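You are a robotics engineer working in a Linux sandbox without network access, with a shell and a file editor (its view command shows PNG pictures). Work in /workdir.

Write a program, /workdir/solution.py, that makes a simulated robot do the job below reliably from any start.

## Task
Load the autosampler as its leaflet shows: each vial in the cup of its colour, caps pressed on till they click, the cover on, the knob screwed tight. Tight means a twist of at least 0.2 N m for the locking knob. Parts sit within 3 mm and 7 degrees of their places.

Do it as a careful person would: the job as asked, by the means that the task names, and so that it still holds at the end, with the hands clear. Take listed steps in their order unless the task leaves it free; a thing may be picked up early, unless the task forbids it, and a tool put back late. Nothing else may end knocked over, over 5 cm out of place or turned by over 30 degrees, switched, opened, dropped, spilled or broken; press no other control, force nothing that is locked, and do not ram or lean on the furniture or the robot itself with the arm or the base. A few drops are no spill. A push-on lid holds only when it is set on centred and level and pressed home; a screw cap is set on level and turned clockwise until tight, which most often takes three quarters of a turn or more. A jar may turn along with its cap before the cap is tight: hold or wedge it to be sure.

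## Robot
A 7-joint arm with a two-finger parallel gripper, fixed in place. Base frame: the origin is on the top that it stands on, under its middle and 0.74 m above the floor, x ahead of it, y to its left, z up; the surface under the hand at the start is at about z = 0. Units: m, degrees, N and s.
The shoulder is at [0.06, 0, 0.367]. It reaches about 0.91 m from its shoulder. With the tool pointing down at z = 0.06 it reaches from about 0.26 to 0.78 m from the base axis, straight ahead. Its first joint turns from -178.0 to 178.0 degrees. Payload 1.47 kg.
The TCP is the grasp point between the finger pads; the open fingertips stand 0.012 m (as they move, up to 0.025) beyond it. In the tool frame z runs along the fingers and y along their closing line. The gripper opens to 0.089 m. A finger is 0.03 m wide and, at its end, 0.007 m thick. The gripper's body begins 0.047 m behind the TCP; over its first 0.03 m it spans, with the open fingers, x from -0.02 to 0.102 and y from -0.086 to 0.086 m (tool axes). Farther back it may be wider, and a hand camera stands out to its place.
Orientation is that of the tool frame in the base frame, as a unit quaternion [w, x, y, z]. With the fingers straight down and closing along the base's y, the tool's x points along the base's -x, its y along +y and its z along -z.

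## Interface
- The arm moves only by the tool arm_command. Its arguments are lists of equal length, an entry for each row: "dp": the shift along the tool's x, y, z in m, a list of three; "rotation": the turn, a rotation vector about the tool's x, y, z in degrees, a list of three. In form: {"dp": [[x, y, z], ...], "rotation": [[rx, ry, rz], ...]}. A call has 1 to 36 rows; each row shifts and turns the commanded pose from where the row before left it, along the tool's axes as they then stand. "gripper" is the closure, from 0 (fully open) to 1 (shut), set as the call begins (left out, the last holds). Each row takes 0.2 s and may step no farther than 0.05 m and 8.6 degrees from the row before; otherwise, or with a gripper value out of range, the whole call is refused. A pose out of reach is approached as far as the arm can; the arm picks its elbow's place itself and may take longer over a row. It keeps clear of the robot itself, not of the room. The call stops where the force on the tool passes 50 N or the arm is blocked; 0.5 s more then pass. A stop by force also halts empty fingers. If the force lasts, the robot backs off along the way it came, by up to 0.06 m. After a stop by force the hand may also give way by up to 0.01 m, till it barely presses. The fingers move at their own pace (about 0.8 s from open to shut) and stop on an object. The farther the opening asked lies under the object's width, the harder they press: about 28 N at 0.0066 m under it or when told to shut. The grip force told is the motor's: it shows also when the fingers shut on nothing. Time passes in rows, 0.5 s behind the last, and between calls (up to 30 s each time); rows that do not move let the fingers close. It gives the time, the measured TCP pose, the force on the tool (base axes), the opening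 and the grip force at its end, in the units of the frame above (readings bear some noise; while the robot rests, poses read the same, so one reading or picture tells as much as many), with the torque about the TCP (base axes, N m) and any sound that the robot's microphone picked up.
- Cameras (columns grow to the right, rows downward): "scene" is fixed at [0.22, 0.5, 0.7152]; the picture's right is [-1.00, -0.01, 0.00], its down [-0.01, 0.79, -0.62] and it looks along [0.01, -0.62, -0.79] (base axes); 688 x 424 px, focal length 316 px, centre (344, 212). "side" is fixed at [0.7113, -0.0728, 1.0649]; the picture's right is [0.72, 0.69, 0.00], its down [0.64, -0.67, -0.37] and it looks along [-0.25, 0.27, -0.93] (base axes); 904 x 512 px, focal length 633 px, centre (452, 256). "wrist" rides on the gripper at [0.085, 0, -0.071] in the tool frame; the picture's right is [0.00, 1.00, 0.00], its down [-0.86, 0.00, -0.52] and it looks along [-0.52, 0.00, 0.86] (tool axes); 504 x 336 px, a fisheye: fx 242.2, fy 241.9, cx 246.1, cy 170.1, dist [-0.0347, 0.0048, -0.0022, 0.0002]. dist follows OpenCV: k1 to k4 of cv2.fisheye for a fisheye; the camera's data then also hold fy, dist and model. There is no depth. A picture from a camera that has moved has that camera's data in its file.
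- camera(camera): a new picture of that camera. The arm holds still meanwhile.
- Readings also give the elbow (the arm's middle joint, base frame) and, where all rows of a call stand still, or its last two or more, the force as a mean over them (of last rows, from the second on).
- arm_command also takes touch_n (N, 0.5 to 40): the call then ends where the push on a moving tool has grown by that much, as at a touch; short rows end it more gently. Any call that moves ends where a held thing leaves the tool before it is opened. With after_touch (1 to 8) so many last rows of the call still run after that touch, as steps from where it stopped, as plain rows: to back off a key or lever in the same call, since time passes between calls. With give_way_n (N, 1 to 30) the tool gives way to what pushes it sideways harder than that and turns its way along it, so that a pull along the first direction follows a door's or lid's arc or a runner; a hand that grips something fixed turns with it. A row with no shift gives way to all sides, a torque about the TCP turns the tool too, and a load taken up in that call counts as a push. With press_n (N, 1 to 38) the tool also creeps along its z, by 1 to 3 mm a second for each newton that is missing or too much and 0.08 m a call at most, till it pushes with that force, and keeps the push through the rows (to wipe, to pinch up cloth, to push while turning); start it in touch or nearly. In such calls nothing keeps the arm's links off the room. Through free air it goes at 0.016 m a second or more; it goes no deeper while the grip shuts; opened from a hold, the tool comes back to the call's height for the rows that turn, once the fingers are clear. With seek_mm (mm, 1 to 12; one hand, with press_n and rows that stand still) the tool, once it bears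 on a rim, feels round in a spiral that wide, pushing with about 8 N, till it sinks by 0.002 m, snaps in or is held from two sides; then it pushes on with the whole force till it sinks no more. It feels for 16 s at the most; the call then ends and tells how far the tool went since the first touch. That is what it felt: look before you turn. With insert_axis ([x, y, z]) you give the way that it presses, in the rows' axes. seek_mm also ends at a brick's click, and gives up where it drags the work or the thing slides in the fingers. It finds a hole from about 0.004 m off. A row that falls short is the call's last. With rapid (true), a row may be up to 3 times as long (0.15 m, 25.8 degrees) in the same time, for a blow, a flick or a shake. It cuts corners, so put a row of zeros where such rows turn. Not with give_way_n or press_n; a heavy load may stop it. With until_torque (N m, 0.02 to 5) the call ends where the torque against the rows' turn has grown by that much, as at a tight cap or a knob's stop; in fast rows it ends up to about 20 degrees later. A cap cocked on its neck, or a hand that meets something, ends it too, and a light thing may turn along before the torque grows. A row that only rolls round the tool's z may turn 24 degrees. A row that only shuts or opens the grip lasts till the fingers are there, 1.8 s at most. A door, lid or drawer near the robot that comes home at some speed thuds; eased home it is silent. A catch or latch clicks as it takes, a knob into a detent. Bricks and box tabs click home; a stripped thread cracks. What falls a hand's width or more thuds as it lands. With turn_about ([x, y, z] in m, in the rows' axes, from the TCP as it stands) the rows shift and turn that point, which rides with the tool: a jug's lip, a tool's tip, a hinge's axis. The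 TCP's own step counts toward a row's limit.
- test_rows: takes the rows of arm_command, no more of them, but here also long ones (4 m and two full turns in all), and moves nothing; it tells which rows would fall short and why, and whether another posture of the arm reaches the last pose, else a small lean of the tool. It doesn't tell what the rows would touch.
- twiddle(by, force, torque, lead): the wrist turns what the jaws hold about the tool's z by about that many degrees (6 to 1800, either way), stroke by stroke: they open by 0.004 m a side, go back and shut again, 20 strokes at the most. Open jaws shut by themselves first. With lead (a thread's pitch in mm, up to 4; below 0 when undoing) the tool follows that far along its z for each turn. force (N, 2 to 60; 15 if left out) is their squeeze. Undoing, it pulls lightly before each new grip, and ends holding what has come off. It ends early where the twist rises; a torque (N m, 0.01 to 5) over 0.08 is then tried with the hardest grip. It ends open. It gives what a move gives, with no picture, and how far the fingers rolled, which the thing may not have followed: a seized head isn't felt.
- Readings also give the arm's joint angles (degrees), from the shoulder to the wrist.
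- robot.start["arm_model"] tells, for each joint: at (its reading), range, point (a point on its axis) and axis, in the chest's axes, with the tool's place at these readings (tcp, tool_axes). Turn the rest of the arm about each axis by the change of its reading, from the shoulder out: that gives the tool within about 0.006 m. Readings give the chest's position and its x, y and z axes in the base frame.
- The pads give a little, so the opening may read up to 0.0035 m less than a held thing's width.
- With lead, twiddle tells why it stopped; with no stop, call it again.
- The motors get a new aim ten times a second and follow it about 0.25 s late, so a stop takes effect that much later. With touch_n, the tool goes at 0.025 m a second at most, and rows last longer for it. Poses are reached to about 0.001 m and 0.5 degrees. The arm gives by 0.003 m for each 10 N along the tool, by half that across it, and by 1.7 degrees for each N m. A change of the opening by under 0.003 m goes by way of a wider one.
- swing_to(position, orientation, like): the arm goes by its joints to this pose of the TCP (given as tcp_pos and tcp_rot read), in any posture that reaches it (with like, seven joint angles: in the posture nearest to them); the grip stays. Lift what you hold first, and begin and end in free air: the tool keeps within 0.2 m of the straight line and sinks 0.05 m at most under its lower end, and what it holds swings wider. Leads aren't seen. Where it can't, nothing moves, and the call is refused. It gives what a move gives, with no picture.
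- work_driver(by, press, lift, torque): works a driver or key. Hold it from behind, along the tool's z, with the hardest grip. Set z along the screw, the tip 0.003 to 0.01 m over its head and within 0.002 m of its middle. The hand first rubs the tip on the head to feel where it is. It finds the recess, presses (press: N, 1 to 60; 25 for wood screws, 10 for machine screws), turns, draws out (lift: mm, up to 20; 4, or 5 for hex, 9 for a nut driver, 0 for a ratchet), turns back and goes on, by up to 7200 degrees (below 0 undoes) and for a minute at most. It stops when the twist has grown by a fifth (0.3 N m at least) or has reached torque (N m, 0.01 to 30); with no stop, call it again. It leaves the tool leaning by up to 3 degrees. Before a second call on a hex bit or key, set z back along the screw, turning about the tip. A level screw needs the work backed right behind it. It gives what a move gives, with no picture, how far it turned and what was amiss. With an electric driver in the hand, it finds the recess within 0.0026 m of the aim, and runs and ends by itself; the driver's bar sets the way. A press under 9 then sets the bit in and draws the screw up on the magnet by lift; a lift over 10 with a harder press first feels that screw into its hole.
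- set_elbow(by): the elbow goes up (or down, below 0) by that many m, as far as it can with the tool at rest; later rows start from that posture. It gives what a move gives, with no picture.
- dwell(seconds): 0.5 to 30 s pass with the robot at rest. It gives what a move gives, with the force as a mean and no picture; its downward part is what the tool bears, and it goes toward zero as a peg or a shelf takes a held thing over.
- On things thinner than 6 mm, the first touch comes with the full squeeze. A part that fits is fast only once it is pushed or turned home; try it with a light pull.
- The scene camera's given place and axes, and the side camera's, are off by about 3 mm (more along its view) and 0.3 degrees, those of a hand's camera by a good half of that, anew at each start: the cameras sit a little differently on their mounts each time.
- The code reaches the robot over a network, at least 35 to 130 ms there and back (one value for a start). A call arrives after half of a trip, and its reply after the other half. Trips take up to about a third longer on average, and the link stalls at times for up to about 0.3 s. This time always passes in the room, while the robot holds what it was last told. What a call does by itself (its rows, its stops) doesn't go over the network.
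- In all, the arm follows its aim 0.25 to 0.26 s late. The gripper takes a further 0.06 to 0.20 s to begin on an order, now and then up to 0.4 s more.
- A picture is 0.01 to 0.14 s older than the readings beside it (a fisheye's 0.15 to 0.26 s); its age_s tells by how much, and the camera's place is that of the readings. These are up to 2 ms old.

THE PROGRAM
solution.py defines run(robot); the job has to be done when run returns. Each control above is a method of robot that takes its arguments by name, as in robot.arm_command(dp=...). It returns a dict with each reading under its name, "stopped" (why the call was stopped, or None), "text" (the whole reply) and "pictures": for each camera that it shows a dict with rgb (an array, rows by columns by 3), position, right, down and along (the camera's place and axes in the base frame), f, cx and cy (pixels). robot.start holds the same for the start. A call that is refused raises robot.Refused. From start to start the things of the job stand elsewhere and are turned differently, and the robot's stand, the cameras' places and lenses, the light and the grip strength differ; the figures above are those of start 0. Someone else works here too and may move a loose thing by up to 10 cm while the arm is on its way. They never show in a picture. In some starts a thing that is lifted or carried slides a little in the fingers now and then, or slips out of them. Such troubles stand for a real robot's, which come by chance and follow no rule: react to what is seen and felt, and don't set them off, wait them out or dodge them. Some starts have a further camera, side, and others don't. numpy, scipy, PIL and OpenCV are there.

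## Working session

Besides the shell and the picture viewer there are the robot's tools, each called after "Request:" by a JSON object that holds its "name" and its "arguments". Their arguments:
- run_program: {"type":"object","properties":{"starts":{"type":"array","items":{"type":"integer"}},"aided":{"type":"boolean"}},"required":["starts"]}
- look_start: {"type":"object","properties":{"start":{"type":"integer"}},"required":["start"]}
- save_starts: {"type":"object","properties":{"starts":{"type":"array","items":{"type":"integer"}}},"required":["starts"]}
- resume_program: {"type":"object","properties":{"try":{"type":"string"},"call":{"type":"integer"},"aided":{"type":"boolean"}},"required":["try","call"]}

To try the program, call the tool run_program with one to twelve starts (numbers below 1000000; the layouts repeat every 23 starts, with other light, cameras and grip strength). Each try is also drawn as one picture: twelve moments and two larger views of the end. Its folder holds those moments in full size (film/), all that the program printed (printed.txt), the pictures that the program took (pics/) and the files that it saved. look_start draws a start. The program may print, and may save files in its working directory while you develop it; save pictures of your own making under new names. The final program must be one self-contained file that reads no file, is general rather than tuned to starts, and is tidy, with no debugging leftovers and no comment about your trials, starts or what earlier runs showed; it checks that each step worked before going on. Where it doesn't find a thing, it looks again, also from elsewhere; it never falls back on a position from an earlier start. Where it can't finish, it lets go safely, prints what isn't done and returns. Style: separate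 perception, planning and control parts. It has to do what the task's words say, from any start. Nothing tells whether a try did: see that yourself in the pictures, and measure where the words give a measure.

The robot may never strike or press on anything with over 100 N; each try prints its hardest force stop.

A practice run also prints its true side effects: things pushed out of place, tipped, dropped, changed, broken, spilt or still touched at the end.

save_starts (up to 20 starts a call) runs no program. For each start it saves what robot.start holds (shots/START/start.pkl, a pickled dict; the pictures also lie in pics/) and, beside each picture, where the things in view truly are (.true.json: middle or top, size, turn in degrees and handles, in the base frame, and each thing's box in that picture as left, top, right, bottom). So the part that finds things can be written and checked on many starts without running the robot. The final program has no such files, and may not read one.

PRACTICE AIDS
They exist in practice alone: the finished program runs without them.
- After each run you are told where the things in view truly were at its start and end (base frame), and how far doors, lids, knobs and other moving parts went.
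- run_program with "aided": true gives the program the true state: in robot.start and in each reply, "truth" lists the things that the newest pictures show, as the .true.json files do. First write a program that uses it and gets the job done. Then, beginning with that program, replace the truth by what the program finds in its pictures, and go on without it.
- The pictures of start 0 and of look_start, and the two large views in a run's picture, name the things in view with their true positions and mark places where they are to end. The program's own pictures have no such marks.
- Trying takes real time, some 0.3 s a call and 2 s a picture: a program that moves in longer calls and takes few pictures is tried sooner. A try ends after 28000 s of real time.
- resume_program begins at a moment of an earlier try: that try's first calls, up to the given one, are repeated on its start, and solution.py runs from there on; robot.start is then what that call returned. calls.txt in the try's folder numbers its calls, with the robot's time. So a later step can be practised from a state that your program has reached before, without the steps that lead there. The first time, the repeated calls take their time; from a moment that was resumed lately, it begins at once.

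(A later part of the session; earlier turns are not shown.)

Request:
{"name": "run_program", "arguments": {"starts": [100,101,102,103,104,105,106,107,108,109,110,111], "aided": true}}

```text
start 100: the program ran to its end; ended at 475 s after 71 calls; force stops 0; side effects: none; picture: runs/024_start100/film.png
truly, at the start (base frame, m): vial carousel middle [0.746, 0.18, 0.039], turned -135.0 degrees; blank vial middle [0.802, 0.301, 0.032], turned -105.0 degrees; standard vial middle [0.656, 0.248, 0.032], turned 166.0 degrees; autosampler vial middle [0.633, 0.292, 0.032], turned -31.0 degrees; autosampler vial middle [0.615, 0.345, 0.032], turned 108.0 degrees; autosampler vial middle [0.287, 0.148, 0.026], turned 115.0 degrees; autosampler vial middle [0.336, 0.189, 0.026], turned -129.0 degrees; autosampler vial middle [0.555, 0.245, 0.032], turned 139.0 degrees; standard vial middle [0.481, 0.206, 0.032], turned -105.0 degrees; carousel cover middle [0.463, -0.103, 0.015], turned -135.0 degrees; snap cap middle [0.217, 0.136, 0.006], turned -12.0 degrees; snap cap middle [0.476, 0.358, 0.006], turned -110.0 degrees; snap cap middle [0.303, -0.104, 0.012], turned -9.0 degrees; snap cap middle [0.456, 0.167, 0.012], turned 63.0 degrees; snap cap middle [0.388, 0.22, 0.006], turned -87.0 degrees; snap cap middle [0.316, 0.089, 0.006], turned 113.0 degrees
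truly, at the end (base frame, m): vial carousel middle [0.746, 0.18, 0.039], turned -135.0 degrees; blank vial middle [0.802, 0.301, 0.032], turned -105.0 degrees; standard vial middle [0.656, 0.248, 0.032], turned 166.0 degrees; autosampler vial middle [0.633, 0.292, 0.032], turned -31.0 degrees; autosampler vial middle [0.615, 0.345, 0.032], turned 108.0 degrees; autosampler vial middle [0.287, 0.148, 0.026], turned 115.0 degrees; autosampler vial middle [0.336, 0.189, 0.026], turned -129.0 degrees; autosampler vial middle [0.555, 0.245, 0.032], turned 139.0 degrees; standard vial middle [0.481, 0.206, 0.032], turned -105.0 degrees; carousel cover middle [0.463, -0.103, 0.015], turned -135.0 degrees; snap cap middle [0.217, 0.136, 0.006], turned -12.0 degrees; snap cap middle [0.476, 0.358, 0.006], turned -110.0 degrees; snap cap middle [0.303, -0.104, 0.012], turned -9.0 degrees; snap cap middle [0.456, 0.167, 0.012], turned 63.0 degrees; snap cap middle [0.388, 0.22, 0.006], turned -87.0 degrees; snap cap middle [0.316, 0.089, 0.006], turned 113.0 degrees
carousel: the fingers cannot get at it
carousel: the fingers cannot get at it
carousel: the fingers cannot get at it
carousel: the fingers cannot get at it
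carousel: the fingers cannot get at it
carousel: the fingers cannot get at it
carousel: the fingers cannot get at it
carousel: the fingers cannot get at it
carousel: the fingers cannot get at it
carousel: the fingers cannot get at it
Stopped, as it keeps going wrong. Not done: carousel, white vial at cup 1, brown vial at cup 2, yellow vial at cup 3, green vial at cup 4, purple vial at cup 5, orange vial at cup 6, teal vial at cup 7, brown vial at cup 8, white cap at cup 1, red cap at cup 2, blue cap at cup 3, blue cap at cup 4, blue cap at cup 5, blue cap at cup 6, blue cap at cup 7, red cap at cup 8, cover, orange knob

start 101: the program ran to its end; ended at 476 s after 71 calls; force stops 0; side effects: none; picture: runs/024_start101/film.png
truly, at the start (base frame, m): vial carousel middle [0.4, 0.655, 0.039], turned -90.0 degrees; blank vial middle [0.235, 0.482, 0.032], turned 164.0 degrees; standard vial middle [0.277, 0.687, 0.032], turned -90.0 degrees; autosampler vial middle [0.376, 0.77, 0.032], turned 164.0 degrees; autosampler vial middle [0.133, 0.522, 0.026], turned 180.0 degrees; autosampler vial middle [0.109, 0.381, 0.026], turned -114.0 degrees; autosampler vial middle [0.062, 0.629, 0.026], turned -25.0 degrees; autosampler vial middle [0.258, 0.409, 0.032], turned -72.0 degrees; standard vial middle [0.29, 0.612, 0.032], turned -102.0 degrees; carousel cover middle [0.4, 0.255, 0.015], turned -90.0 degrees; snap cap middle [0.408, 0.139, 0.012], turned -88.0 degrees; snap cap middle [0.196, 0.401, 0.012], turned 114.0 degrees; snap cap middle [0.481, 0.039, 0.006], turned 118.0 degrees; snap cap middle [0.108, 0.302, 0.006], turned 144.0 degrees; snap cap middle [0.262, 0.209, 0.012], turned 158.0 degrees; snap cap middle [0.199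, 0.169, 0.012], turned 132.0 degrees
truly, at the end (base frame, m): vial carousel middle [0.4, 0.655, 0.039], turned -90.0 degrees; blank vial middle [0.235, 0.482, 0.032], turned 164.0 degrees; standard vial middle [0.277, 0.687, 0.032], turned -90.0 degrees; autosampler vial middle [0.376, 0.77, 0.032], turned 164.0 degrees; autosampler vial middle [0.133, 0.522, 0.026], turned 180.0 degrees; autosampler vial middle [0.109, 0.381, 0.026], turned -114.0 degrees; autosampler vial middle [0.062, 0.629, 0.026], turned -25.0 degrees; autosampler vial middle [0.258, 0.409, 0.032], turned -72.0 degrees; standard vial middle [0.29, 0.612, 0.032], turned -102.0 degrees; carousel cover middle [0.4, 0.255, 0.015], turned -90.0 degrees; snap cap middle [0.408, 0.139, 0.012], turned -88.0 degrees; snap cap middle [0.196, 0.401, 0.012], turned 114.0 degrees; snap cap middle [0.481, 0.039, 0.006], turned 118.0 degrees; snap cap middle [0.108, 0.302, 0.006], turned 144.0 degrees; snap cap middle [0.262, 0.209, 0.012], turned 158.0 degrees; snap cap middle [0.199, 0.169, 0.012], turned 132.0 degrees
carousel: the fingers cannot get at it
carousel: the fingers cannot get at it
carousel: the fingers cannot get at it
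carousel: the fingers cannot get at it
carousel: the fingers cannot get at it
carousel: the fingers cannot get at it
carousel: the fingers cannot get at it
carousel: the fingers cannot get at it
carousel: the fingers cannot get at it
carousel: the fingers cannot get at it
Stopped, as it keeps going wrong. Not done: carousel, white vial at cup 1, brown vial at cup 2, yellow vial at cup 3, green vial at cup 4, purple vial at cup 5, orange vial at cup 6, teal vial at cup 7, brown vial at cup 8, white cap at cup 1, red cap at cup 2, blue cap at cup 3, blue cap at cup 4, blue cap at cup 5, blue cap at cup 6, blue cap at cup 7, red cap at cup 8, cover, orange knob

start 102: the program ran to its end; ended at 790 s after 238 calls; force stops 0; side effects: none; picture: runs/024_start102/film.png
truly, at the start (base frame, m): vial carousel middle [0.245, 0.4, 0.039], turned 0.0 degrees; blank vial middle [0.129, 0.374, 0.032], turned 114.0 degrees; standard vial middle [0.367, 0.214, 0.032], turned 91.0 degrees; autosampler vial middle [0.32, 0.286, 0.032], turned -125.0 degrees; autosampler vial middle [0.47, 0.264, 0.032], turned -1.0 degrees; autosampler vial middle [0.282, 0.215, 0.032], turned -114.0 degrees; autosampler vial middle [0.428, 0.231, 0.032], turned -46.0 degrees; autosampler vial middle [0.338, 0.098, 0.026], turned -30.0 degrees; standard vial middle [0.214, 0.195, 0.032], turned -143.0 degrees; carousel cover middle [0.645, 0.4, 0.015], turned 0.0 degrees; snap cap middle [0.64, 0.291, 0.012], turned 150.0 degrees; snap cap middle [0.597, 0.066, 0.006], turned -3.0 degrees; snap cap middle [0.492, 0.222, 0.012], turned 24.0 degrees; snap cap middle [0.611, 0.148, 0.006], turned 179.0 degrees; snap cap middle [0.755, 0.263, 0.012], turned -96.0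 degrees; snap cap middle [0.437, 0.131, 0.006], turned 114.0 degrees
truly, at the end (base frame, m): vial carousel middle [0.245, 0.4, 0.039], turned 0.0 degrees; blank vial middle [0.129, 0.374, 0.032], turned 114.0 degrees; standard vial middle [0.367, 0.214, 0.032], turned 91.0 degrees; autosampler vial middle [0.32, 0.286, 0.032], turned -125.0 degrees; autosampler vial middle [0.47, 0.264, 0.032], turned -1.0 degrees; autosampler vial middle [0.282, 0.215, 0.032], turned -114.0 degrees; autosampler vial middle [0.428, 0.231, 0.032], turned -46.0 degrees; autosampler vial middle [0.338, 0.098, 0.026], turned -30.0 degrees; standard vial middle [0.214, 0.195, 0.032], turned -143.0 degrees; carousel cover middle [0.645, 0.4, 0.015], turned 0.0 degrees; snap cap middle [0.64, 0.291, 0.012], turned 150.0 degrees; snap cap middle [0.597, 0.066, 0.006], turned -3.0 degrees; snap cap middle [0.492, 0.222, 0.012], turned 24.0 degrees; snap cap middle [0.611, 0.148, 0.006], turned 179.0 degrees; snap cap middle [0.755, 0.263, 0.012], turned -96.0 degrees; snap cap middle [0.437, 0.131, 0.006], turned 114.0 degrees
carousel: the fingers cannot get at it
carousel: the fingers cannot get at it
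carousel: the fingers cannot get at it
carousel: the fingers cannot get at it
carousel: the fingers cannot get at it
carousel: the fingers cannot get at it
carousel: the fingers cannot get at it
carousel: the fingers cannot get at it
carousel: the fingers cannot get at it
carousel: the fingers cannot get at it
Stopped, as it keeps going wrong. Not done: carousel, white vial at cup 1, brown vial at cup 2, yellow vial at cup 3, green vial at cup 4, purple vial at cup 5, orange vial at cup 6, teal vial at cup 7, brown vial at cup 8, white cap at cup 1, red cap at cup 2, blue cap at cup 3, blue cap at cup 4, blue cap at cup 5, blue cap at cup 6, blue cap at cup 7, red cap at cup 8, cover, orange knob

start 103: the program ran to its end; ended at 476 s after 71 calls; force stops 0; side effects: none; picture: runs/024_start103/film.png
truly, at the start (base frame, m): vial carousel middle [0.746, 0.18, 0.039], turned -135.0 degrees; blank vial middle [0.513, 0.211, 0.032], turned 68.0 degrees; standard vial middle [0.594, 0.266, 0.032], turned -29.0 degrees; autosampler vial middle [0.635, 0.246, 0.032], turned 102.0 degrees; autosampler vial middle [0.538, 0.379, 0.026], turned -46.0 degrees; autosampler vial middle [0.558, 0.436, 0.026], turned 71.0 degrees; autosampler vial middle [0.455, 0.329, 0.026], turned 179.0 degrees; autosampler vial middle [0.547, 0.23, 0.032], turned -134.0 degrees; standard vial middle [0.443, 0.248, 0.026], turned 169.0 degrees; carousel cover middle [0.463, -0.103, 0.015], turned -135.0 degrees; snap cap middle [0.494, 0.151, 0.012], turned 119.0 degrees; snap cap middle [0.385, 0.111, 0.012], turned -39.0 degrees; snap cap middle [0.433, 0.076, 0.012], turned 120.0 degrees; snap cap middle [0.337, 0.147, 0.006], turned 104.0 degrees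; snap cap middle [0.535, 0.177, 0.012], turned -133.0 degrees; snap cap middle [0.233, -0.228, 0.006], turned 180.0 degrees
truly, at the end (base frame, m): vial carousel middle [0.746, 0.18, 0.039], turned -135.0 degrees; blank vial middle [0.513, 0.211, 0.032], turned 68.0 degrees; standard vial middle [0.594, 0.266, 0.032], turned -29.0 degrees; autosampler vial middle [0.635, 0.246, 0.032], turned 102.0 degrees; autosampler vial middle [0.538, 0.379, 0.026], turned -46.0 degrees; autosampler vial middle [0.558, 0.436, 0.026], turned 71.0 degrees; autosampler vial middle [0.455, 0.329, 0.026], turned 179.0 degrees; autosampler vial middle [0.547, 0.23, 0.032], turned -134.0 degrees; standard vial middle [0.443, 0.248, 0.026], turned 169.0 degrees; carousel cover middle [0.463, -0.103, 0.015], turned -135.0 degrees; snap cap middle [0.494, 0.151, 0.012], turned 119.0 degrees; snap cap middle [0.385, 0.111, 0.012], turned -39.0 degrees; snap cap middle [0.433, 0.076, 0.012], turned 120.0 degrees; snap cap middle [0.337, 0.147, 0.006], turned 104.0 degrees; snap cap middle [0.535, 0.177, 0.012], turned -133.0 degrees; snap cap middle [0.233, -0.228, 0.006], turned 180.0 degrees
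carousel: the fingers cannot get at it
carousel: the fingers cannot get at it
carousel: the fingers cannot get at it
carousel: the fingers cannot get at it
carousel: the fingers cannot get at it
carousel: the fingers cannot get at it
carousel: the fingers cannot get at it
carousel: the fingers cannot get at it
carousel: the fingers cannot get at it
carousel: the fingers cannot get at it
Stopped, as it keeps going wrong. Not done: carousel, white vial at cup 1, brown vial at cup 2, yellow vial at cup 3, green vial at cup 4, purple vial at cup 5, orange vial at cup 6, teal vial at cup 7, brown vial at cup 8, white cap at cup 1, red cap at cup 2, blue cap at cup 3, blue cap at cup 4, blue cap at cup 5, blue cap at cup 6, blue cap at cup 7, red cap at cup 8, cover, orange knob

start 104: the program ran to its end; ended at 472 s after 70 calls; force stops 0; side effects: none; picture: runs/024_start104/film.png
truly, at the start (base frame, m): vial carousel middle [0.693, 0.136, 0.039], turned 49.0 degrees; blank vial middle [0.457, 0.092, 0.032], turned 47.0 degrees; standard vial middle [0.382, 0.287, 0.026], turned -69.0 degrees; autosampler vial middle [0.313, 0.191, 0.026], turned -20.0 degrees; autosampler vial middle [0.55, 0.116, 0.032], turned -20.0 degrees; autosampler vial middle [0.438, 0.13, 0.032], turned -22.0 degrees; autosampler vial middle [0.576, 0.245, 0.032], turned -58.0 degrees; autosampler vial middle [0.371, 0.2, 0.026], turned -64.0 degrees; standard vial middle [0.554, 0.394, 0.026], turned -21.0 degrees; carousel cover middle [0.392, -0.173, 0.015], turned -135.0 degrees; snap cap middle [0.321, -0.287, 0.012], turned -10.0 degrees; snap cap middle [0.388, 0.093, 0.012], turned 115.0 degrees; snap cap middle [0.363, 0.055, 0.012], turned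 -68.0 degrees; snap cap middle [0.267, -0.018, 0.012], turned 148.0 degrees; snap cap middle [0.325, -0.379, 0.006], turned 28.0 degrees; snap cap middle [0.273, 0.133, 0.006], turned -117.0 degrees
truly, at the end (base frame, m): vial carousel middle [0.693, 0.136, 0.039], turned 49.0 degrees; blank vial middle [0.457, 0.092, 0.032], turned 47.0 degrees; standard vial middle [0.382, 0.287, 0.026], turned -69.0 degrees; autosampler vial middle [0.313, 0.191, 0.026], turned -20.0 degrees; autosampler vial middle [0.55, 0.116, 0.032], turned -20.0 degrees; autosampler vial middle [0.438, 0.13, 0.032], turned -22.0 degrees; autosampler vial middle [0.576, 0.245, 0.032], turned -58.0 degrees; autosampler vial middle [0.371, 0.2, 0.026], turned -64.0 degrees; standard vial middle [0.554, 0.394, 0.026], turned -21.0 degrees; carousel cover middle [0.392, -0.173, 0.015], turned -135.0 degrees; snap cap middle [0.321, -0.287, 0.012], turned -10.0 degrees; snap cap middle [0.388, 0.093, 0.012], turned 115.0 degrees; snap cap middle [0.363, 0.055, 0.012], turned -68.0 degrees; snap cap middle [0.267, -0.018, 0.012], turned 148.0 degrees; snap cap middle [0.325, -0.379, 0.006], turned 28.0 degrees; snap cap middle [0.273, 0.133, 0.006], turned -117.0 degrees
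carousel: the fingers cannot get at it
carousel: the fingers cannot get at it
carousel: the fingers cannot get at it
carousel: the fingers cannot get at it
carousel: the fingers cannot get at it
carousel: the fingers cannot get at it
carousel: the fingers cannot get at it
carousel: the fingers cannot get at it
carousel: the fingers cannot get at it
carousel: the fingers cannot get at it
Stopped, as it keeps going wrong. Not done: carousel, white vial at cup 1, brown vial at cup 2, yellow vial at cup 3, green vial at cup 4, purple vial at cup 5, orange vial at cup 6, teal vial at cup 7, brown vial at cup 8, white cap at cup 1, red cap at cup 2, blue cap at cup 3, blue cap at cup 4, blue cap at cup 5, blue cap at cup 6, blue cap at cup 7, red cap at cup 8, cover, orange knob

start 105: the program ran to its end; ended at 471 s after 71 calls; force stops 0; side effects: none; picture: runs/024_start105/film.png
truly, at the start (base frame, m): vial carousel middle [0.746, 0.251, 0.039], turned -135.0 degrees; blank vial middle [0.42, 0.47, 0.026], turned -169.0 degrees; standard vial middle [0.494, 0.25, 0.032], turned 130.0 degrees; autosampler vial middle [0.783, 0.37, 0.032], turned 178.0 degrees; autosampler vial middle [0.448, 0.199, 0.032], turned 6.0 degrees; autosampler vial middle [0.379, 0.158, 0.032], turned -137.0 degrees; autosampler vial middle [0.438, 0.365, 0.026], turned 10.0 degrees; autosampler vial middle [0.732, 0.389, 0.032], turned 138.0 degrees; standard vial middle [0.536, 0.464, 0.026], turned -73.0 degrees; carousel cover middle [0.463, -0.032, 0.015], turned -135.0 degrees; snap cap middle [0.263, 0.038, 0.012], turned -120.0 degrees; snap cap middle [0.556, 0.27, 0.012], turned -18.0 degrees; snap cap middle [0.514, 0.292, 0.012], turned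 83.0 degrees; snap cap middle [0.279, -0.154, 0.006], turned 81.0 degrees; snap cap middle [0.183, 0.218, 0.006], turned 132.0 degrees; snap cap middle [0.255, 0.236, 0.006], turned -99.0 degrees
truly, at the end (base frame, m): vial carousel middle [0.746, 0.251, 0.039], turned -135.0 degrees; blank vial middle [0.42, 0.47, 0.026], turned -169.0 degrees; standard vial middle [0.494, 0.25, 0.032], turned 130.0 degrees; autosampler vial middle [0.783, 0.37, 0.032], turned 178.0 degrees; autosampler vial middle [0.448, 0.199, 0.032], turned 6.0 degrees; autosampler vial middle [0.379, 0.158, 0.032], turned -137.0 degrees; autosampler vial middle [0.438, 0.365, 0.026], turned 10.0 degrees; autosampler vial middle [0.732, 0.389, 0.032], turned 138.0 degrees; standard vial middle [0.536, 0.464, 0.026], turned -73.0 degrees; carousel cover middle [0.463, -0.032, 0.015], turned -135.0 degrees; snap cap middle [0.263, 0.038, 0.012], turned -120.0 degrees; snap cap middle [0.556, 0.27, 0.012], turned -18.0 degrees; snap cap middle [0.514, 0.292, 0.012], turned 83.0 degrees; snap cap middle [0.279, -0.154, 0.006], turned 81.0 degrees; snap cap middle [0.183, 0.218, 0.006], turned 132.0 degrees; snap cap middle [0.255, 0.236, 0.006], turned -99.0 degrees
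carousel: the fingers cannot get at it
carousel: the fingers cannot get at it
carousel: the fingers cannot get at it
carousel: the fingers cannot get at it
carousel: the fingers cannot get at it
carousel: the fingers cannot get at it
carousel: the fingers cannot get at it
carousel: the fingers cannot get at it
carousel: the fingers cannot get at it
carousel: the fingers cannot get at it
Stopped, as it keeps going wrong. Not done: carousel, white vial at cup 1, brown vial at cup 2, yellow vial at cup 3, green vial at cup 4, purple vial at cup 5, orange vial at cup 6, teal vial at cup 7, brown vial at cup 8, white cap at cup 1, red cap at cup 2, blue cap at cup 3, blue cap at cup 4, blue cap at cup 5, blue cap at cup 6, blue cap at cup 7, red cap at cup 8, cover, orange knob

start 106: the program ran to its end; ended at 469 s after 71 calls; force stops 0; side effects: none; picture: runs/024_start106/film.png
truly, at the start (base frame, m): vial carousel middle [0.264, 0.349, 0.039], turned -84.0 degrees; blank vial middle [0.134, 0.329, 0.032], turned -114.0 degrees; standard vial middle [0.357, 0.152, 0.032], turned 136.0 degrees; autosampler vial middle [0.266, 0.011, 0.026], turned 43.0 degrees; autosampler vial middle [0.449, 0.111, 0.026], turned 84.0 degrees; autosampler vial middle [0.361, 0.018, 0.026], turned -17.0 degrees; autosampler vial middle [0.461, 0.067, 0.026], turned 127.0 degrees; autosampler vial middle [0.596, 0.09, 0.026], turned -73.0 degrees; standard vial middle [0.493, 0.142, 0.032], turned -70.0 degrees; carousel cover middle [0.645, 0.35, 0.015], turned 0.0 degrees; snap cap middle [0.661, 0.21, 0.012], turned 36.0 degrees; snap cap middle [0.783, 0.386, 0.012], turned -76.0 degrees; snap cap middle [0.536, 0.182, 0.012], turned 40.0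 degrees; snap cap middle [0.586, 0.157, 0.012], turned 69.0 degrees; snap cap middle [0.417, 0.17, 0.012], turned -180.0 degrees; snap cap middle [0.783, 0.196, 0.012], turned -139.0 degrees
truly, at the end (base frame, m): vial carousel middle [0.264, 0.349, 0.039], turned -84.0 degrees; blank vial middle [0.134, 0.329, 0.032], turned -114.0 degrees; standard vial middle [0.357, 0.152, 0.032], turned 136.0 degrees; autosampler vial middle [0.266, 0.011, 0.026], turned 43.0 degrees; autosampler vial middle [0.449, 0.111, 0.026], turned 84.0 degrees; autosampler vial middle [0.361, 0.018, 0.026], turned -17.0 degrees; autosampler vial middle [0.461, 0.067, 0.026], turned 127.0 degrees; autosampler vial middle [0.596, 0.09, 0.026], turned -73.0 degrees; standard vial middle [0.493, 0.142, 0.032], turned -70.0 degrees; carousel cover middle [0.645, 0.35, 0.015], turned 0.0 degrees; snap cap middle [0.661, 0.21, 0.012], turned 36.0 degrees; snap cap middle [0.783, 0.386, 0.012], turned -76.0 degrees; snap cap middle [0.536, 0.182, 0.012], turned 40.0 degrees; snap cap middle [0.586, 0.157, 0.012], turned 69.0 degrees; snap cap middle [0.417, 0.17, 0.012], turned -180.0 degrees; snap cap middle [0.783, 0.196, 0.012], turned -139.0 degrees
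carousel: the fingers cannot get at it
carousel: the fingers cannot get at it
carousel: the fingers cannot get at it
carousel: the fingers cannot get at it
carousel: the fingers cannot get at it
carousel: the fingers cannot get at it
carousel: the fingers cannot get at it
carousel: the fingers cannot get at it
carousel: the fingers cannot get at it
carousel: the fingers cannot get at it
Stopped, as it keeps going wrong. Not done: carousel, white vial at cup 1, brown vial at cup 2, yellow vial at cup 3, green vial at cup 4, purple vial at cup 5, orange vial at cup 6, teal vial at cup 7, brown vial at cup 8, white cap at cup 1, red cap at cup 2, blue cap at cup 3, blue cap at cup 4, blue cap at cup 5, blue cap at cup 6, blue cap at cup 7, red cap at cup 8, cover, orange knob

start 107: the program ran to its end; ended at 471 s after 70 calls; force stops 0; side effects: none; picture: runs/024_start107/film.png
truly, at the start (base frame, m): vial carousel middle [0.705, -0.25, 0.039], turned 180.0 degrees; blank vial middle [0.577, -0.113, 0.032], turned -167.0 degrees; standard vial middle [0.609, -0.052, 0.032], turned 176.0 degrees; autosampler vial middle [0.517, -0.093, 0.032], turned 141.0 degrees; autosampler vial middle [0.6, 0.018, 0.026], turned 125.0 degrees; autosampler vial middle [0.429, -0.082, 0.032], turned -34.0 degrees; autosampler vial middle [0.779, -0.066, 0.032], turned 89.0 degrees; autosampler vial middle [0.719, 0.011, 0.026], turned -132.0 degrees; standard vial middle [0.812, -0.222, 0.032], turned 17.0 degrees; carousel cover middle [0.305, -0.25, 0.015], turned 180.0 degrees; snap cap middle [0.368, 0.086, 0.006], turned -75.0 degrees; snap cap middle [0.107, -0.157, 0.006], turned 79.0 degrees; snap cap middle [0.679, -0.065, 0.012],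 turned -60.0 degrees; snap cap middle [0.264, -0.136, 0.012], turned -105.0 degrees; snap cap middle [0.308, 0.031, 0.006], turned 153.0 degrees; snap cap middle [0.05, -0.187, 0.006], turned 20.0 degrees
truly, at the end (base frame, m): vial carousel middle [0.705, -0.25, 0.039], turned 180.0 degrees; blank vial middle [0.577, -0.113, 0.032], turned -167.0 degrees; standard vial middle [0.609, -0.052, 0.032], turned 176.0 degrees; autosampler vial middle [0.517, -0.093, 0.032], turned 141.0 degrees; autosampler vial middle [0.6, 0.018, 0.026], turned 125.0 degrees; autosampler vial middle [0.429, -0.082, 0.032], turned -34.0 degrees; autosampler vial middle [0.779, -0.066, 0.032], turned 89.0 degrees; autosampler vial middle [0.719, 0.011, 0.026], turned -132.0 degrees; standard vial middle [0.812, -0.222, 0.032], turned 17.0 degrees; carousel cover middle [0.305, -0.25, 0.015], turned 180.0 degrees; snap cap middle [0.368, 0.086, 0.006], turned -75.0 degrees; snap cap middle [0.107, -0.157, 0.006], turned 79.0 degrees; snap cap middle [0.679, -0.065, 0.012], turned -60.0 degrees; snap cap middle [0.264, -0.136, 0.012], turned -105.0 degrees; snap cap middle [0.308, 0.031, 0.006], turned 153.0 degrees; snap cap middle [0.05, -0.187, 0.006], turned 20.0 degrees
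carousel: the fingers cannot get at it
carousel: the fingers cannot get at it
carousel: the fingers cannot get at it
carousel: the fingers cannot get at it
carousel: the fingers cannot get at it
carousel: the fingers cannot get at it
carousel: the fingers cannot get at it
carousel: the fingers cannot get at it
carousel: the fingers cannot get at it
carousel: the fingers cannot get at it
Stopped, as it keeps going wrong. Not done: carousel, white vial at cup 1, brown vial at cup 2, yellow vial at cup 3, green vial at cup 4, purple vial at cup 5, orange vial at cup 6, teal vial at cup 7, brown vial at cup 8, white cap at cup 1, red cap at cup 2, blue cap at cup 3, blue cap at cup 4, blue cap at cup 5, blue cap at cup 6, blue cap at cup 7, red cap at cup 8, cover, orange knob

start 108: the program ran to its end; ended at 571 s after 88 calls; force stops 0; side effects: none; picture: runs/024_start108/film.png
truly, at the start (base frame, m): vial carousel middle [0.735, 0.242, 0.039], turned -132.0 degrees; blank vial middle [0.446, 0.192, 0.032], turned 62.0 degrees; standard vial middle [0.459, 0.356, 0.026], turned 111.0 degrees; autosampler vial middle [0.659, 0.329, 0.032], turned 79.0 degrees; autosampler vial middle [0.388, 0.306, 0.026], turned 177.0 degrees; autosampler vial middle [0.509, 0.448, 0.026], turned -141.0 degrees; autosampler vial middle [0.635, 0.298, 0.032], turned 141.0 degrees; autosampler vial middle [0.466, 0.41, 0.026], turned -43.0 degrees; standard vial middle [0.622, 0.505, 0.026], turned 41.0 degrees; carousel cover middle [0.463, -0.032, 0.015], turned -135.0 degrees; snap cap middle [0.311, -0.171, 0.006], turned -11.0 degrees; snap cap middle [0.531, 0.291, 0.012], turned 54.0 degrees; snap cap middle [0.413, 0.266, 0.006], turned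 44.0 degrees; snap cap middle [0.302, 0.088, 0.012], turned 7.0 degrees; snap cap middle [0.269, -0.031, 0.012], turned 41.0 degrees; snap cap middle [0.496, 0.22, 0.012], turned 150.0 degrees
truly, at the end (base frame, m): vial carousel middle [0.735, 0.242, 0.039], turned -132.0 degrees; blank vial middle [0.446, 0.192, 0.032], turned 62.0 degrees; standard vial middle [0.459, 0.356, 0.026], turned 111.0 degrees; autosampler vial middle [0.659, 0.329, 0.032], turned 79.0 degrees; autosampler vial middle [0.388, 0.306, 0.026], turned 177.0 degrees; autosampler vial middle [0.509, 0.448, 0.026], turned -141.0 degrees; autosampler vial middle [0.635, 0.298, 0.032], turned 141.0 degrees; autosampler vial middle [0.466, 0.41, 0.026], turned -43.0 degrees; standard vial middle [0.622, 0.505, 0.026], turned 41.0 degrees; carousel cover middle [0.463, -0.032, 0.015], turned -135.0 degrees; snap cap middle [0.311, -0.171, 0.006], turned -11.0 degrees; snap cap middle [0.531, 0.291, 0.012], turned 54.0 degrees; snap cap middle [0.413, 0.266, 0.006], turned 44.0 degrees; snap cap middle [0.302, 0.088, 0.012], turned 7.0 degrees; snap cap middle [0.269, -0.031, 0.012], turned 41.0 degrees; snap cap middle [0.496, 0.22, 0.012], turned 150.0 degrees
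carousel: the fingers cannot get at it
carousel: the fingers cannot get at it
carousel: the fingers cannot get at it
carousel: the fingers cannot get at it
carousel: the fingers cannot get at it
carousel: the fingers cannot get at it
carousel: the fingers cannot get at it
carousel: the fingers cannot get at it
carousel: the fingers cannot get at it
carousel: the fingers cannot get at it
Stopped, as it keeps going wrong. Not done: carousel, white vial at cup 1, brown vial at cup 2, yellow vial at cup 3, green vial at cup 4, purple vial at cup 5, orange vial at cup 6, teal vial at cup 7, brown vial at cup 8, white cap at cup 1, red cap at cup 2, blue cap at cup 3, blue cap at cup 4, blue cap at cup 5, blue cap at cup 6, blue cap at cup 7, red cap at cup 8, cover, orange knob

start 109: the program ran to its end; ended at 471 s after 71 calls; force stops 0; side effects: none; picture: runs/024_start109/film.png
truly, at the start (base frame, m): vial carousel middle [0.746, 0.18, 0.039], turned -135.0 degrees; blank vial middle [0.803, 0.281, 0.032], turned 170.0 degrees; standard vial middle [0.609, 0.199, 0.032], turned 118.0 degrees; autosampler vial middle [0.615, 0.296, 0.032], turned 176.0 degrees; autosampler vial middle [0.45, 0.119, 0.032], turned -41.0 degrees; autosampler vial middle [0.344, 0.175, 0.026], turned 142.0 degrees; autosampler vial middle [0.41, 0.246, 0.026], turned -92.0 degrees; autosampler vial middle [0.76, 0.314, 0.032], turned 69.0 degrees; standard vial middle [0.57, 0.396, 0.026], turned -20.0 degrees; carousel cover middle [0.463, -0.103, 0.015], turned -135.0 degrees; snap cap middle [0.274, -0.171, 0.006], turned -173.0 degrees; snap cap middle [0.378, -0.179, 0.012], turned -61.0 degrees; snap cap middle [0.212, -0.156, 0.006], turned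 77.0 degrees; snap cap middle [0.342, 0.035, 0.012], turned 0.0 degrees; snap cap middle [0.381, 0.163, 0.006], turned 141.0 degrees; snap cap middle [0.489, 0.217, 0.012], turned -178.0 degrees
truly, at the end (base frame, m): vial carousel middle [0.746, 0.18, 0.039], turned -135.0 degrees; blank vial middle [0.803, 0.281, 0.032], turned 170.0 degrees; standard vial middle [0.609, 0.199, 0.032], turned 118.0 degrees; autosampler vial middle [0.615, 0.296, 0.032], turned 176.0 degrees; autosampler vial middle [0.45, 0.119, 0.032], turned -41.0 degrees; autosampler vial middle [0.344, 0.175, 0.026], turned 142.0 degrees; autosampler vial middle [0.41, 0.246, 0.026], turned -92.0 degrees; autosampler vial middle [0.76, 0.314, 0.032], turned 69.0 degrees; standard vial middle [0.57, 0.396, 0.026], turned -20.0 degrees; carousel cover middle [0.463, -0.103, 0.015], turned -135.0 degrees; snap cap middle [0.274, -0.171, 0.006], turned -173.0 degrees; snap cap middle [0.378, -0.179, 0.012], turned -61.0 degrees; snap cap middle [0.212, -0.156, 0.006], turned 77.0 degrees; snap cap middle [0.342, 0.035, 0.012], turned 0.0 degrees; snap cap middle [0.381, 0.163, 0.006], turned 141.0 degrees; snap cap middle [0.489, 0.217, 0.012], turned -178.0 degrees
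carousel: the fingers cannot get at it
carousel: the fingers cannot get at it
carousel: the fingers cannot get at it
carousel: the fingers cannot get at it
carousel: the fingers cannot get at it
carousel: the fingers cannot get at it
carousel: the fingers cannot get at it
carousel: the fingers cannot get at it
carousel: the fingers cannot get at it
carousel: the fingers cannot get at it
Stopped, as it keeps going wrong. Not done: carousel, white vial at cup 1, brown vial at cup 2, yellow vial at cup 3, green vial at cup 4, purple vial at cup 5, orange vial at cup 6, teal vial at cup 7, brown vial at cup 8, white cap at cup 1, red cap at cup 2, blue cap at cup 3, blue cap at cup 4, blue cap at cup 5, blue cap at cup 6, blue cap at cup 7, red cap at cup 8, cover, orange knob

start 110: the program ran to its end; ended at 474 s after 71 calls; force stops 0; side effects: none; picture: runs/024_start110/film.png
truly, at the start (base frame, m): vial carousel middle [0.746, 0.18, 0.039], turned -135.0 degrees; blank vial middle [0.56, 0.194, 0.032], turned 120.0 degrees; standard vial middle [0.682, 0.369, 0.032], turned -116.0 degrees; autosampler vial middle [0.451, 0.352, 0.026], turned -90.0 degrees; autosampler vial middle [0.59, 0.3, 0.032], turned -73.0 degrees; autosampler vial middle [0.496, 0.218, 0.032], turned 67.0 degrees; autosampler vial middle [0.79, 0.312, 0.032], turned 24.0 degrees; autosampler vial middle [0.56, 0.395, 0.026], turned -87.0 degrees; standard vial middle [0.529, 0.167, 0.032], turned 14.0 degrees; carousel cover middle [0.463, -0.103, 0.015], turned -135.0 degrees; snap cap middle [0.463, 0.172, 0.012], turned 173.0 degrees; snap cap middle [0.419, 0.14, 0.012], turned 17.0 degrees; snap cap middle [0.418, 0.255, 0.006], turned 11.0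 degrees; snap cap middle [0.205, -0.121, 0.006], turned 170.0 degrees; snap cap middle [0.46, 0.101, 0.012], turned -9.0 degrees; snap cap middle [0.375, 0.071, 0.012], turned 72.0 degrees
truly, at the end (base frame, m): vial carousel middle [0.746, 0.18, 0.039], turned -135.0 degrees; blank vial middle [0.56, 0.194, 0.032], turned 120.0 degrees; standard vial middle [0.682, 0.369, 0.032], turned -116.0 degrees; autosampler vial middle [0.451, 0.352, 0.026], turned -90.0 degrees; autosampler vial middle [0.59, 0.3, 0.032], turned -73.0 degrees; autosampler vial middle [0.496, 0.218, 0.032], turned 67.0 degrees; autosampler vial middle [0.79, 0.312, 0.032], turned 24.0 degrees; autosampler vial middle [0.56, 0.395, 0.026], turned -87.0 degrees; standard vial middle [0.529, 0.167, 0.032], turned 14.0 degrees; carousel cover middle [0.463, -0.103, 0.015], turned -135.0 degrees; snap cap middle [0.463, 0.172, 0.012], turned 173.0 degrees; snap cap middle [0.419, 0.14, 0.012], turned 17.0 degrees; snap cap middle [0.418, 0.255, 0.006], turned 11.0 degrees; snap cap middle [0.205, -0.121, 0.006], turned 170.0 degrees; snap cap middle [0.46, 0.101, 0.012], turned -9.0 degrees; snap cap middle [0.375, 0.071, 0.012], turned 72.0 degrees
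carousel: the fingers cannot get at it
carousel: the fingers cannot get at it
carousel: the fingers cannot get at it
carousel: the fingers cannot get at it
carousel: the fingers cannot get at it
carousel: the fingers cannot get at it
carousel: the fingers cannot get at it
carousel: the fingers cannot get at it
carousel: the fingers cannot get at it
carousel: the fingers cannot get at it
Stopped, as it keeps going wrong. Not done: carousel, white vial at cup 1, brown vial at cup 2, yellow vial at cup 3, green vial at cup 4, purple vial at cup 5, orange vial at cup 6, teal vial at cup 7, brown vial at cup 8, white cap at cup 1, red cap at cup 2, blue cap at cup 3, blue cap at cup 4, blue cap at cup 5, blue cap at cup 6, blue cap at cup 7, red cap at cup 8, cover, orange knob

start 111: the program ran to its end; ended at 479 s after 70 calls; force stops 0; side effects: none; picture: runs/024_start111/film.png
truly, at the start (base frame, m): vial carousel middle [0.675, 0.109, 0.039], turned -135.0 degrees; blank vial middle [0.509, 0.322, 0.026], turned 48.0 degrees; standard vial middle [0.64, 0.23, 0.032], turned 31.0 degrees; autosampler vial middle [0.372, 0.254, 0.026], turned 117.0 degrees; autosampler vial middle [0.431, 0.128, 0.032], turned 74.0 degrees; autosampler vial middle [0.419, 0.209, 0.026], turned 138.0 degrees; autosampler vial middle [0.607, 0.293, 0.032], turned -16.0 degrees; autosampler vial middle [0.467, 0.105, 0.032], turned -46.0 degrees; standard vial middle [0.498, 0.188, 0.032], turned 54.0 degrees; carousel cover middle [0.392, -0.173, 0.015], turned -135.0 degrees; snap cap middle [0.309, -0.104, 0.012], turned -9.0 degrees; snap cap middle [0.385, 0.098, 0.012], turned 54.0 degrees; snap cap middle [0.348, 0.174, 0.006], turned -107.0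 degrees; snap cap middle [0.098, -0.187, 0.006], turned 1.0 degrees; snap cap middle [0.344, 0.001, 0.012], turned -50.0 degrees; snap cap middle [0.376, 0.037, 0.012], turned -67.0 degrees
truly, at the end (base frame, m): vial carousel middle [0.675, 0.109, 0.039], turned -135.0 degrees; blank vial middle [0.509, 0.322, 0.026], turned 48.0 degrees; standard vial middle [0.64, 0.23, 0.032], turned 31.0 degrees; autosampler vial middle [0.372, 0.254, 0.026], turned 117.0 degrees; autosampler vial middle [0.431, 0.128, 0.032], turned 74.0 degrees; autosampler vial middle [0.419, 0.209, 0.026], turned 138.0 degrees; autosampler vial middle [0.607, 0.293, 0.032], turned -16.0 degrees; autosampler vial middle [0.467, 0.105, 0.032], turned -46.0 degrees; standard vial middle [0.498, 0.188, 0.032], turned 54.0 degrees; carousel cover middle [0.392, -0.173, 0.015], turned -135.0 degrees; snap cap middle [0.309, -0.104, 0.012], turned -9.0 degrees; snap cap middle [0.385, 0.098, 0.012], turned 54.0 degrees; snap cap middle [0.348, 0.174, 0.006], turned -107.0 degrees; snap cap middle [0.098, -0.187, 0.006], turned 1.0 degrees; snap cap middle [0.344, 0.001, 0.012], turned -50.0 degrees; snap cap middle [0.376, 0.037, 0.012], turned -67.0 degrees
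carousel: the fingers cannot get at it
carousel: the fingers cannot get at it
carousel: the fingers cannot get at it
carousel: the fingers cannot get at it
carousel: the fingers cannot get at it
carousel: the fingers cannot get at it
carousel: the fingers cannot get at it
carousel: the fingers cannot get at it
carousel: the fingers cannot get at it
carousel: the fingers cannot get at it
Stopped, as it keeps going wrong. Not done: carousel, white vial at cup 1, brown vial at cup 2, yellow vial at cup 3, green vial at cup 4, purple vial at cup 5, orange vial at cup 6, teal vial at cup 7, brown vial at cup 8, white cap at cup 1, red cap at cup 2, blue cap at cup 3, blue cap at cup 4, blue cap at cup 5, blue cap at cup 6, blue cap at cup 7, red cap at cup 8, cover, orange knob
```

```bash
cd /workdir; ls; ls dev tmp; wc -l dev/p*.py; cat build.sh
```

```text
__pycache__
build.sh
data
dev
old
pics
runs
shots
solution.py
start0
tmp
dev:
devutil.py
e1.py
e10.py
e11.py
e2.py
e3.py
e4.py
e5.py
e6.py
e7.py
e8.py
e9.py
hook.py
lib0.py
p0_head.py
p1_dims.py
p2_view.py
p3_parts.py
p4_plan.py
p5_ctrl.py
p6_job.py

tmp:
c1.py
c2.py
c3.py
c4.py
c5.py
c6.py
c7.py
c8.py
cal.pkl
cam.py
cand.pkl
col.pkl
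d1.py
d2.py
d3.py
d4.py
d5.py
f1.py
f2.py
f3.py
f4.py
f5.py
f6.py
f7.py
g1.py
g2.py
g3.py
g4.py
g5.py
g6.py
g7.py
geo1.py
geo2.py
geo3.py
last.sh
lastm.py
lg.sh
m1.png
m2.png
mont.py
o1.txt
o2.txt
pic.py
scene.pkl
t1.py
t2.py
t3.py
t4.py
tr.py
  101 dev/p0_head.py
  131 dev/p1_dims.py
  322 dev/p2_view.py
  316 dev/p3_parts.py
  350 dev/p4_plan.py
  120 dev/p5_ctrl.py
  409 dev/p6_job.py
 1749 total
#!/bin/sh
# build.sh            -> final program;  build.sh dev [experiment] -> with the development log
cd /workdir
if [ "$1" = dev ]; then cat dev/p[0-9]_*.py dev/hook.py $2 > solution.py; else cat dev/p[0-9]_*.py | grep -v '^ *note(' > solution.py; fi
python3 -m py_compile solution.py && wc -l solution.py
```

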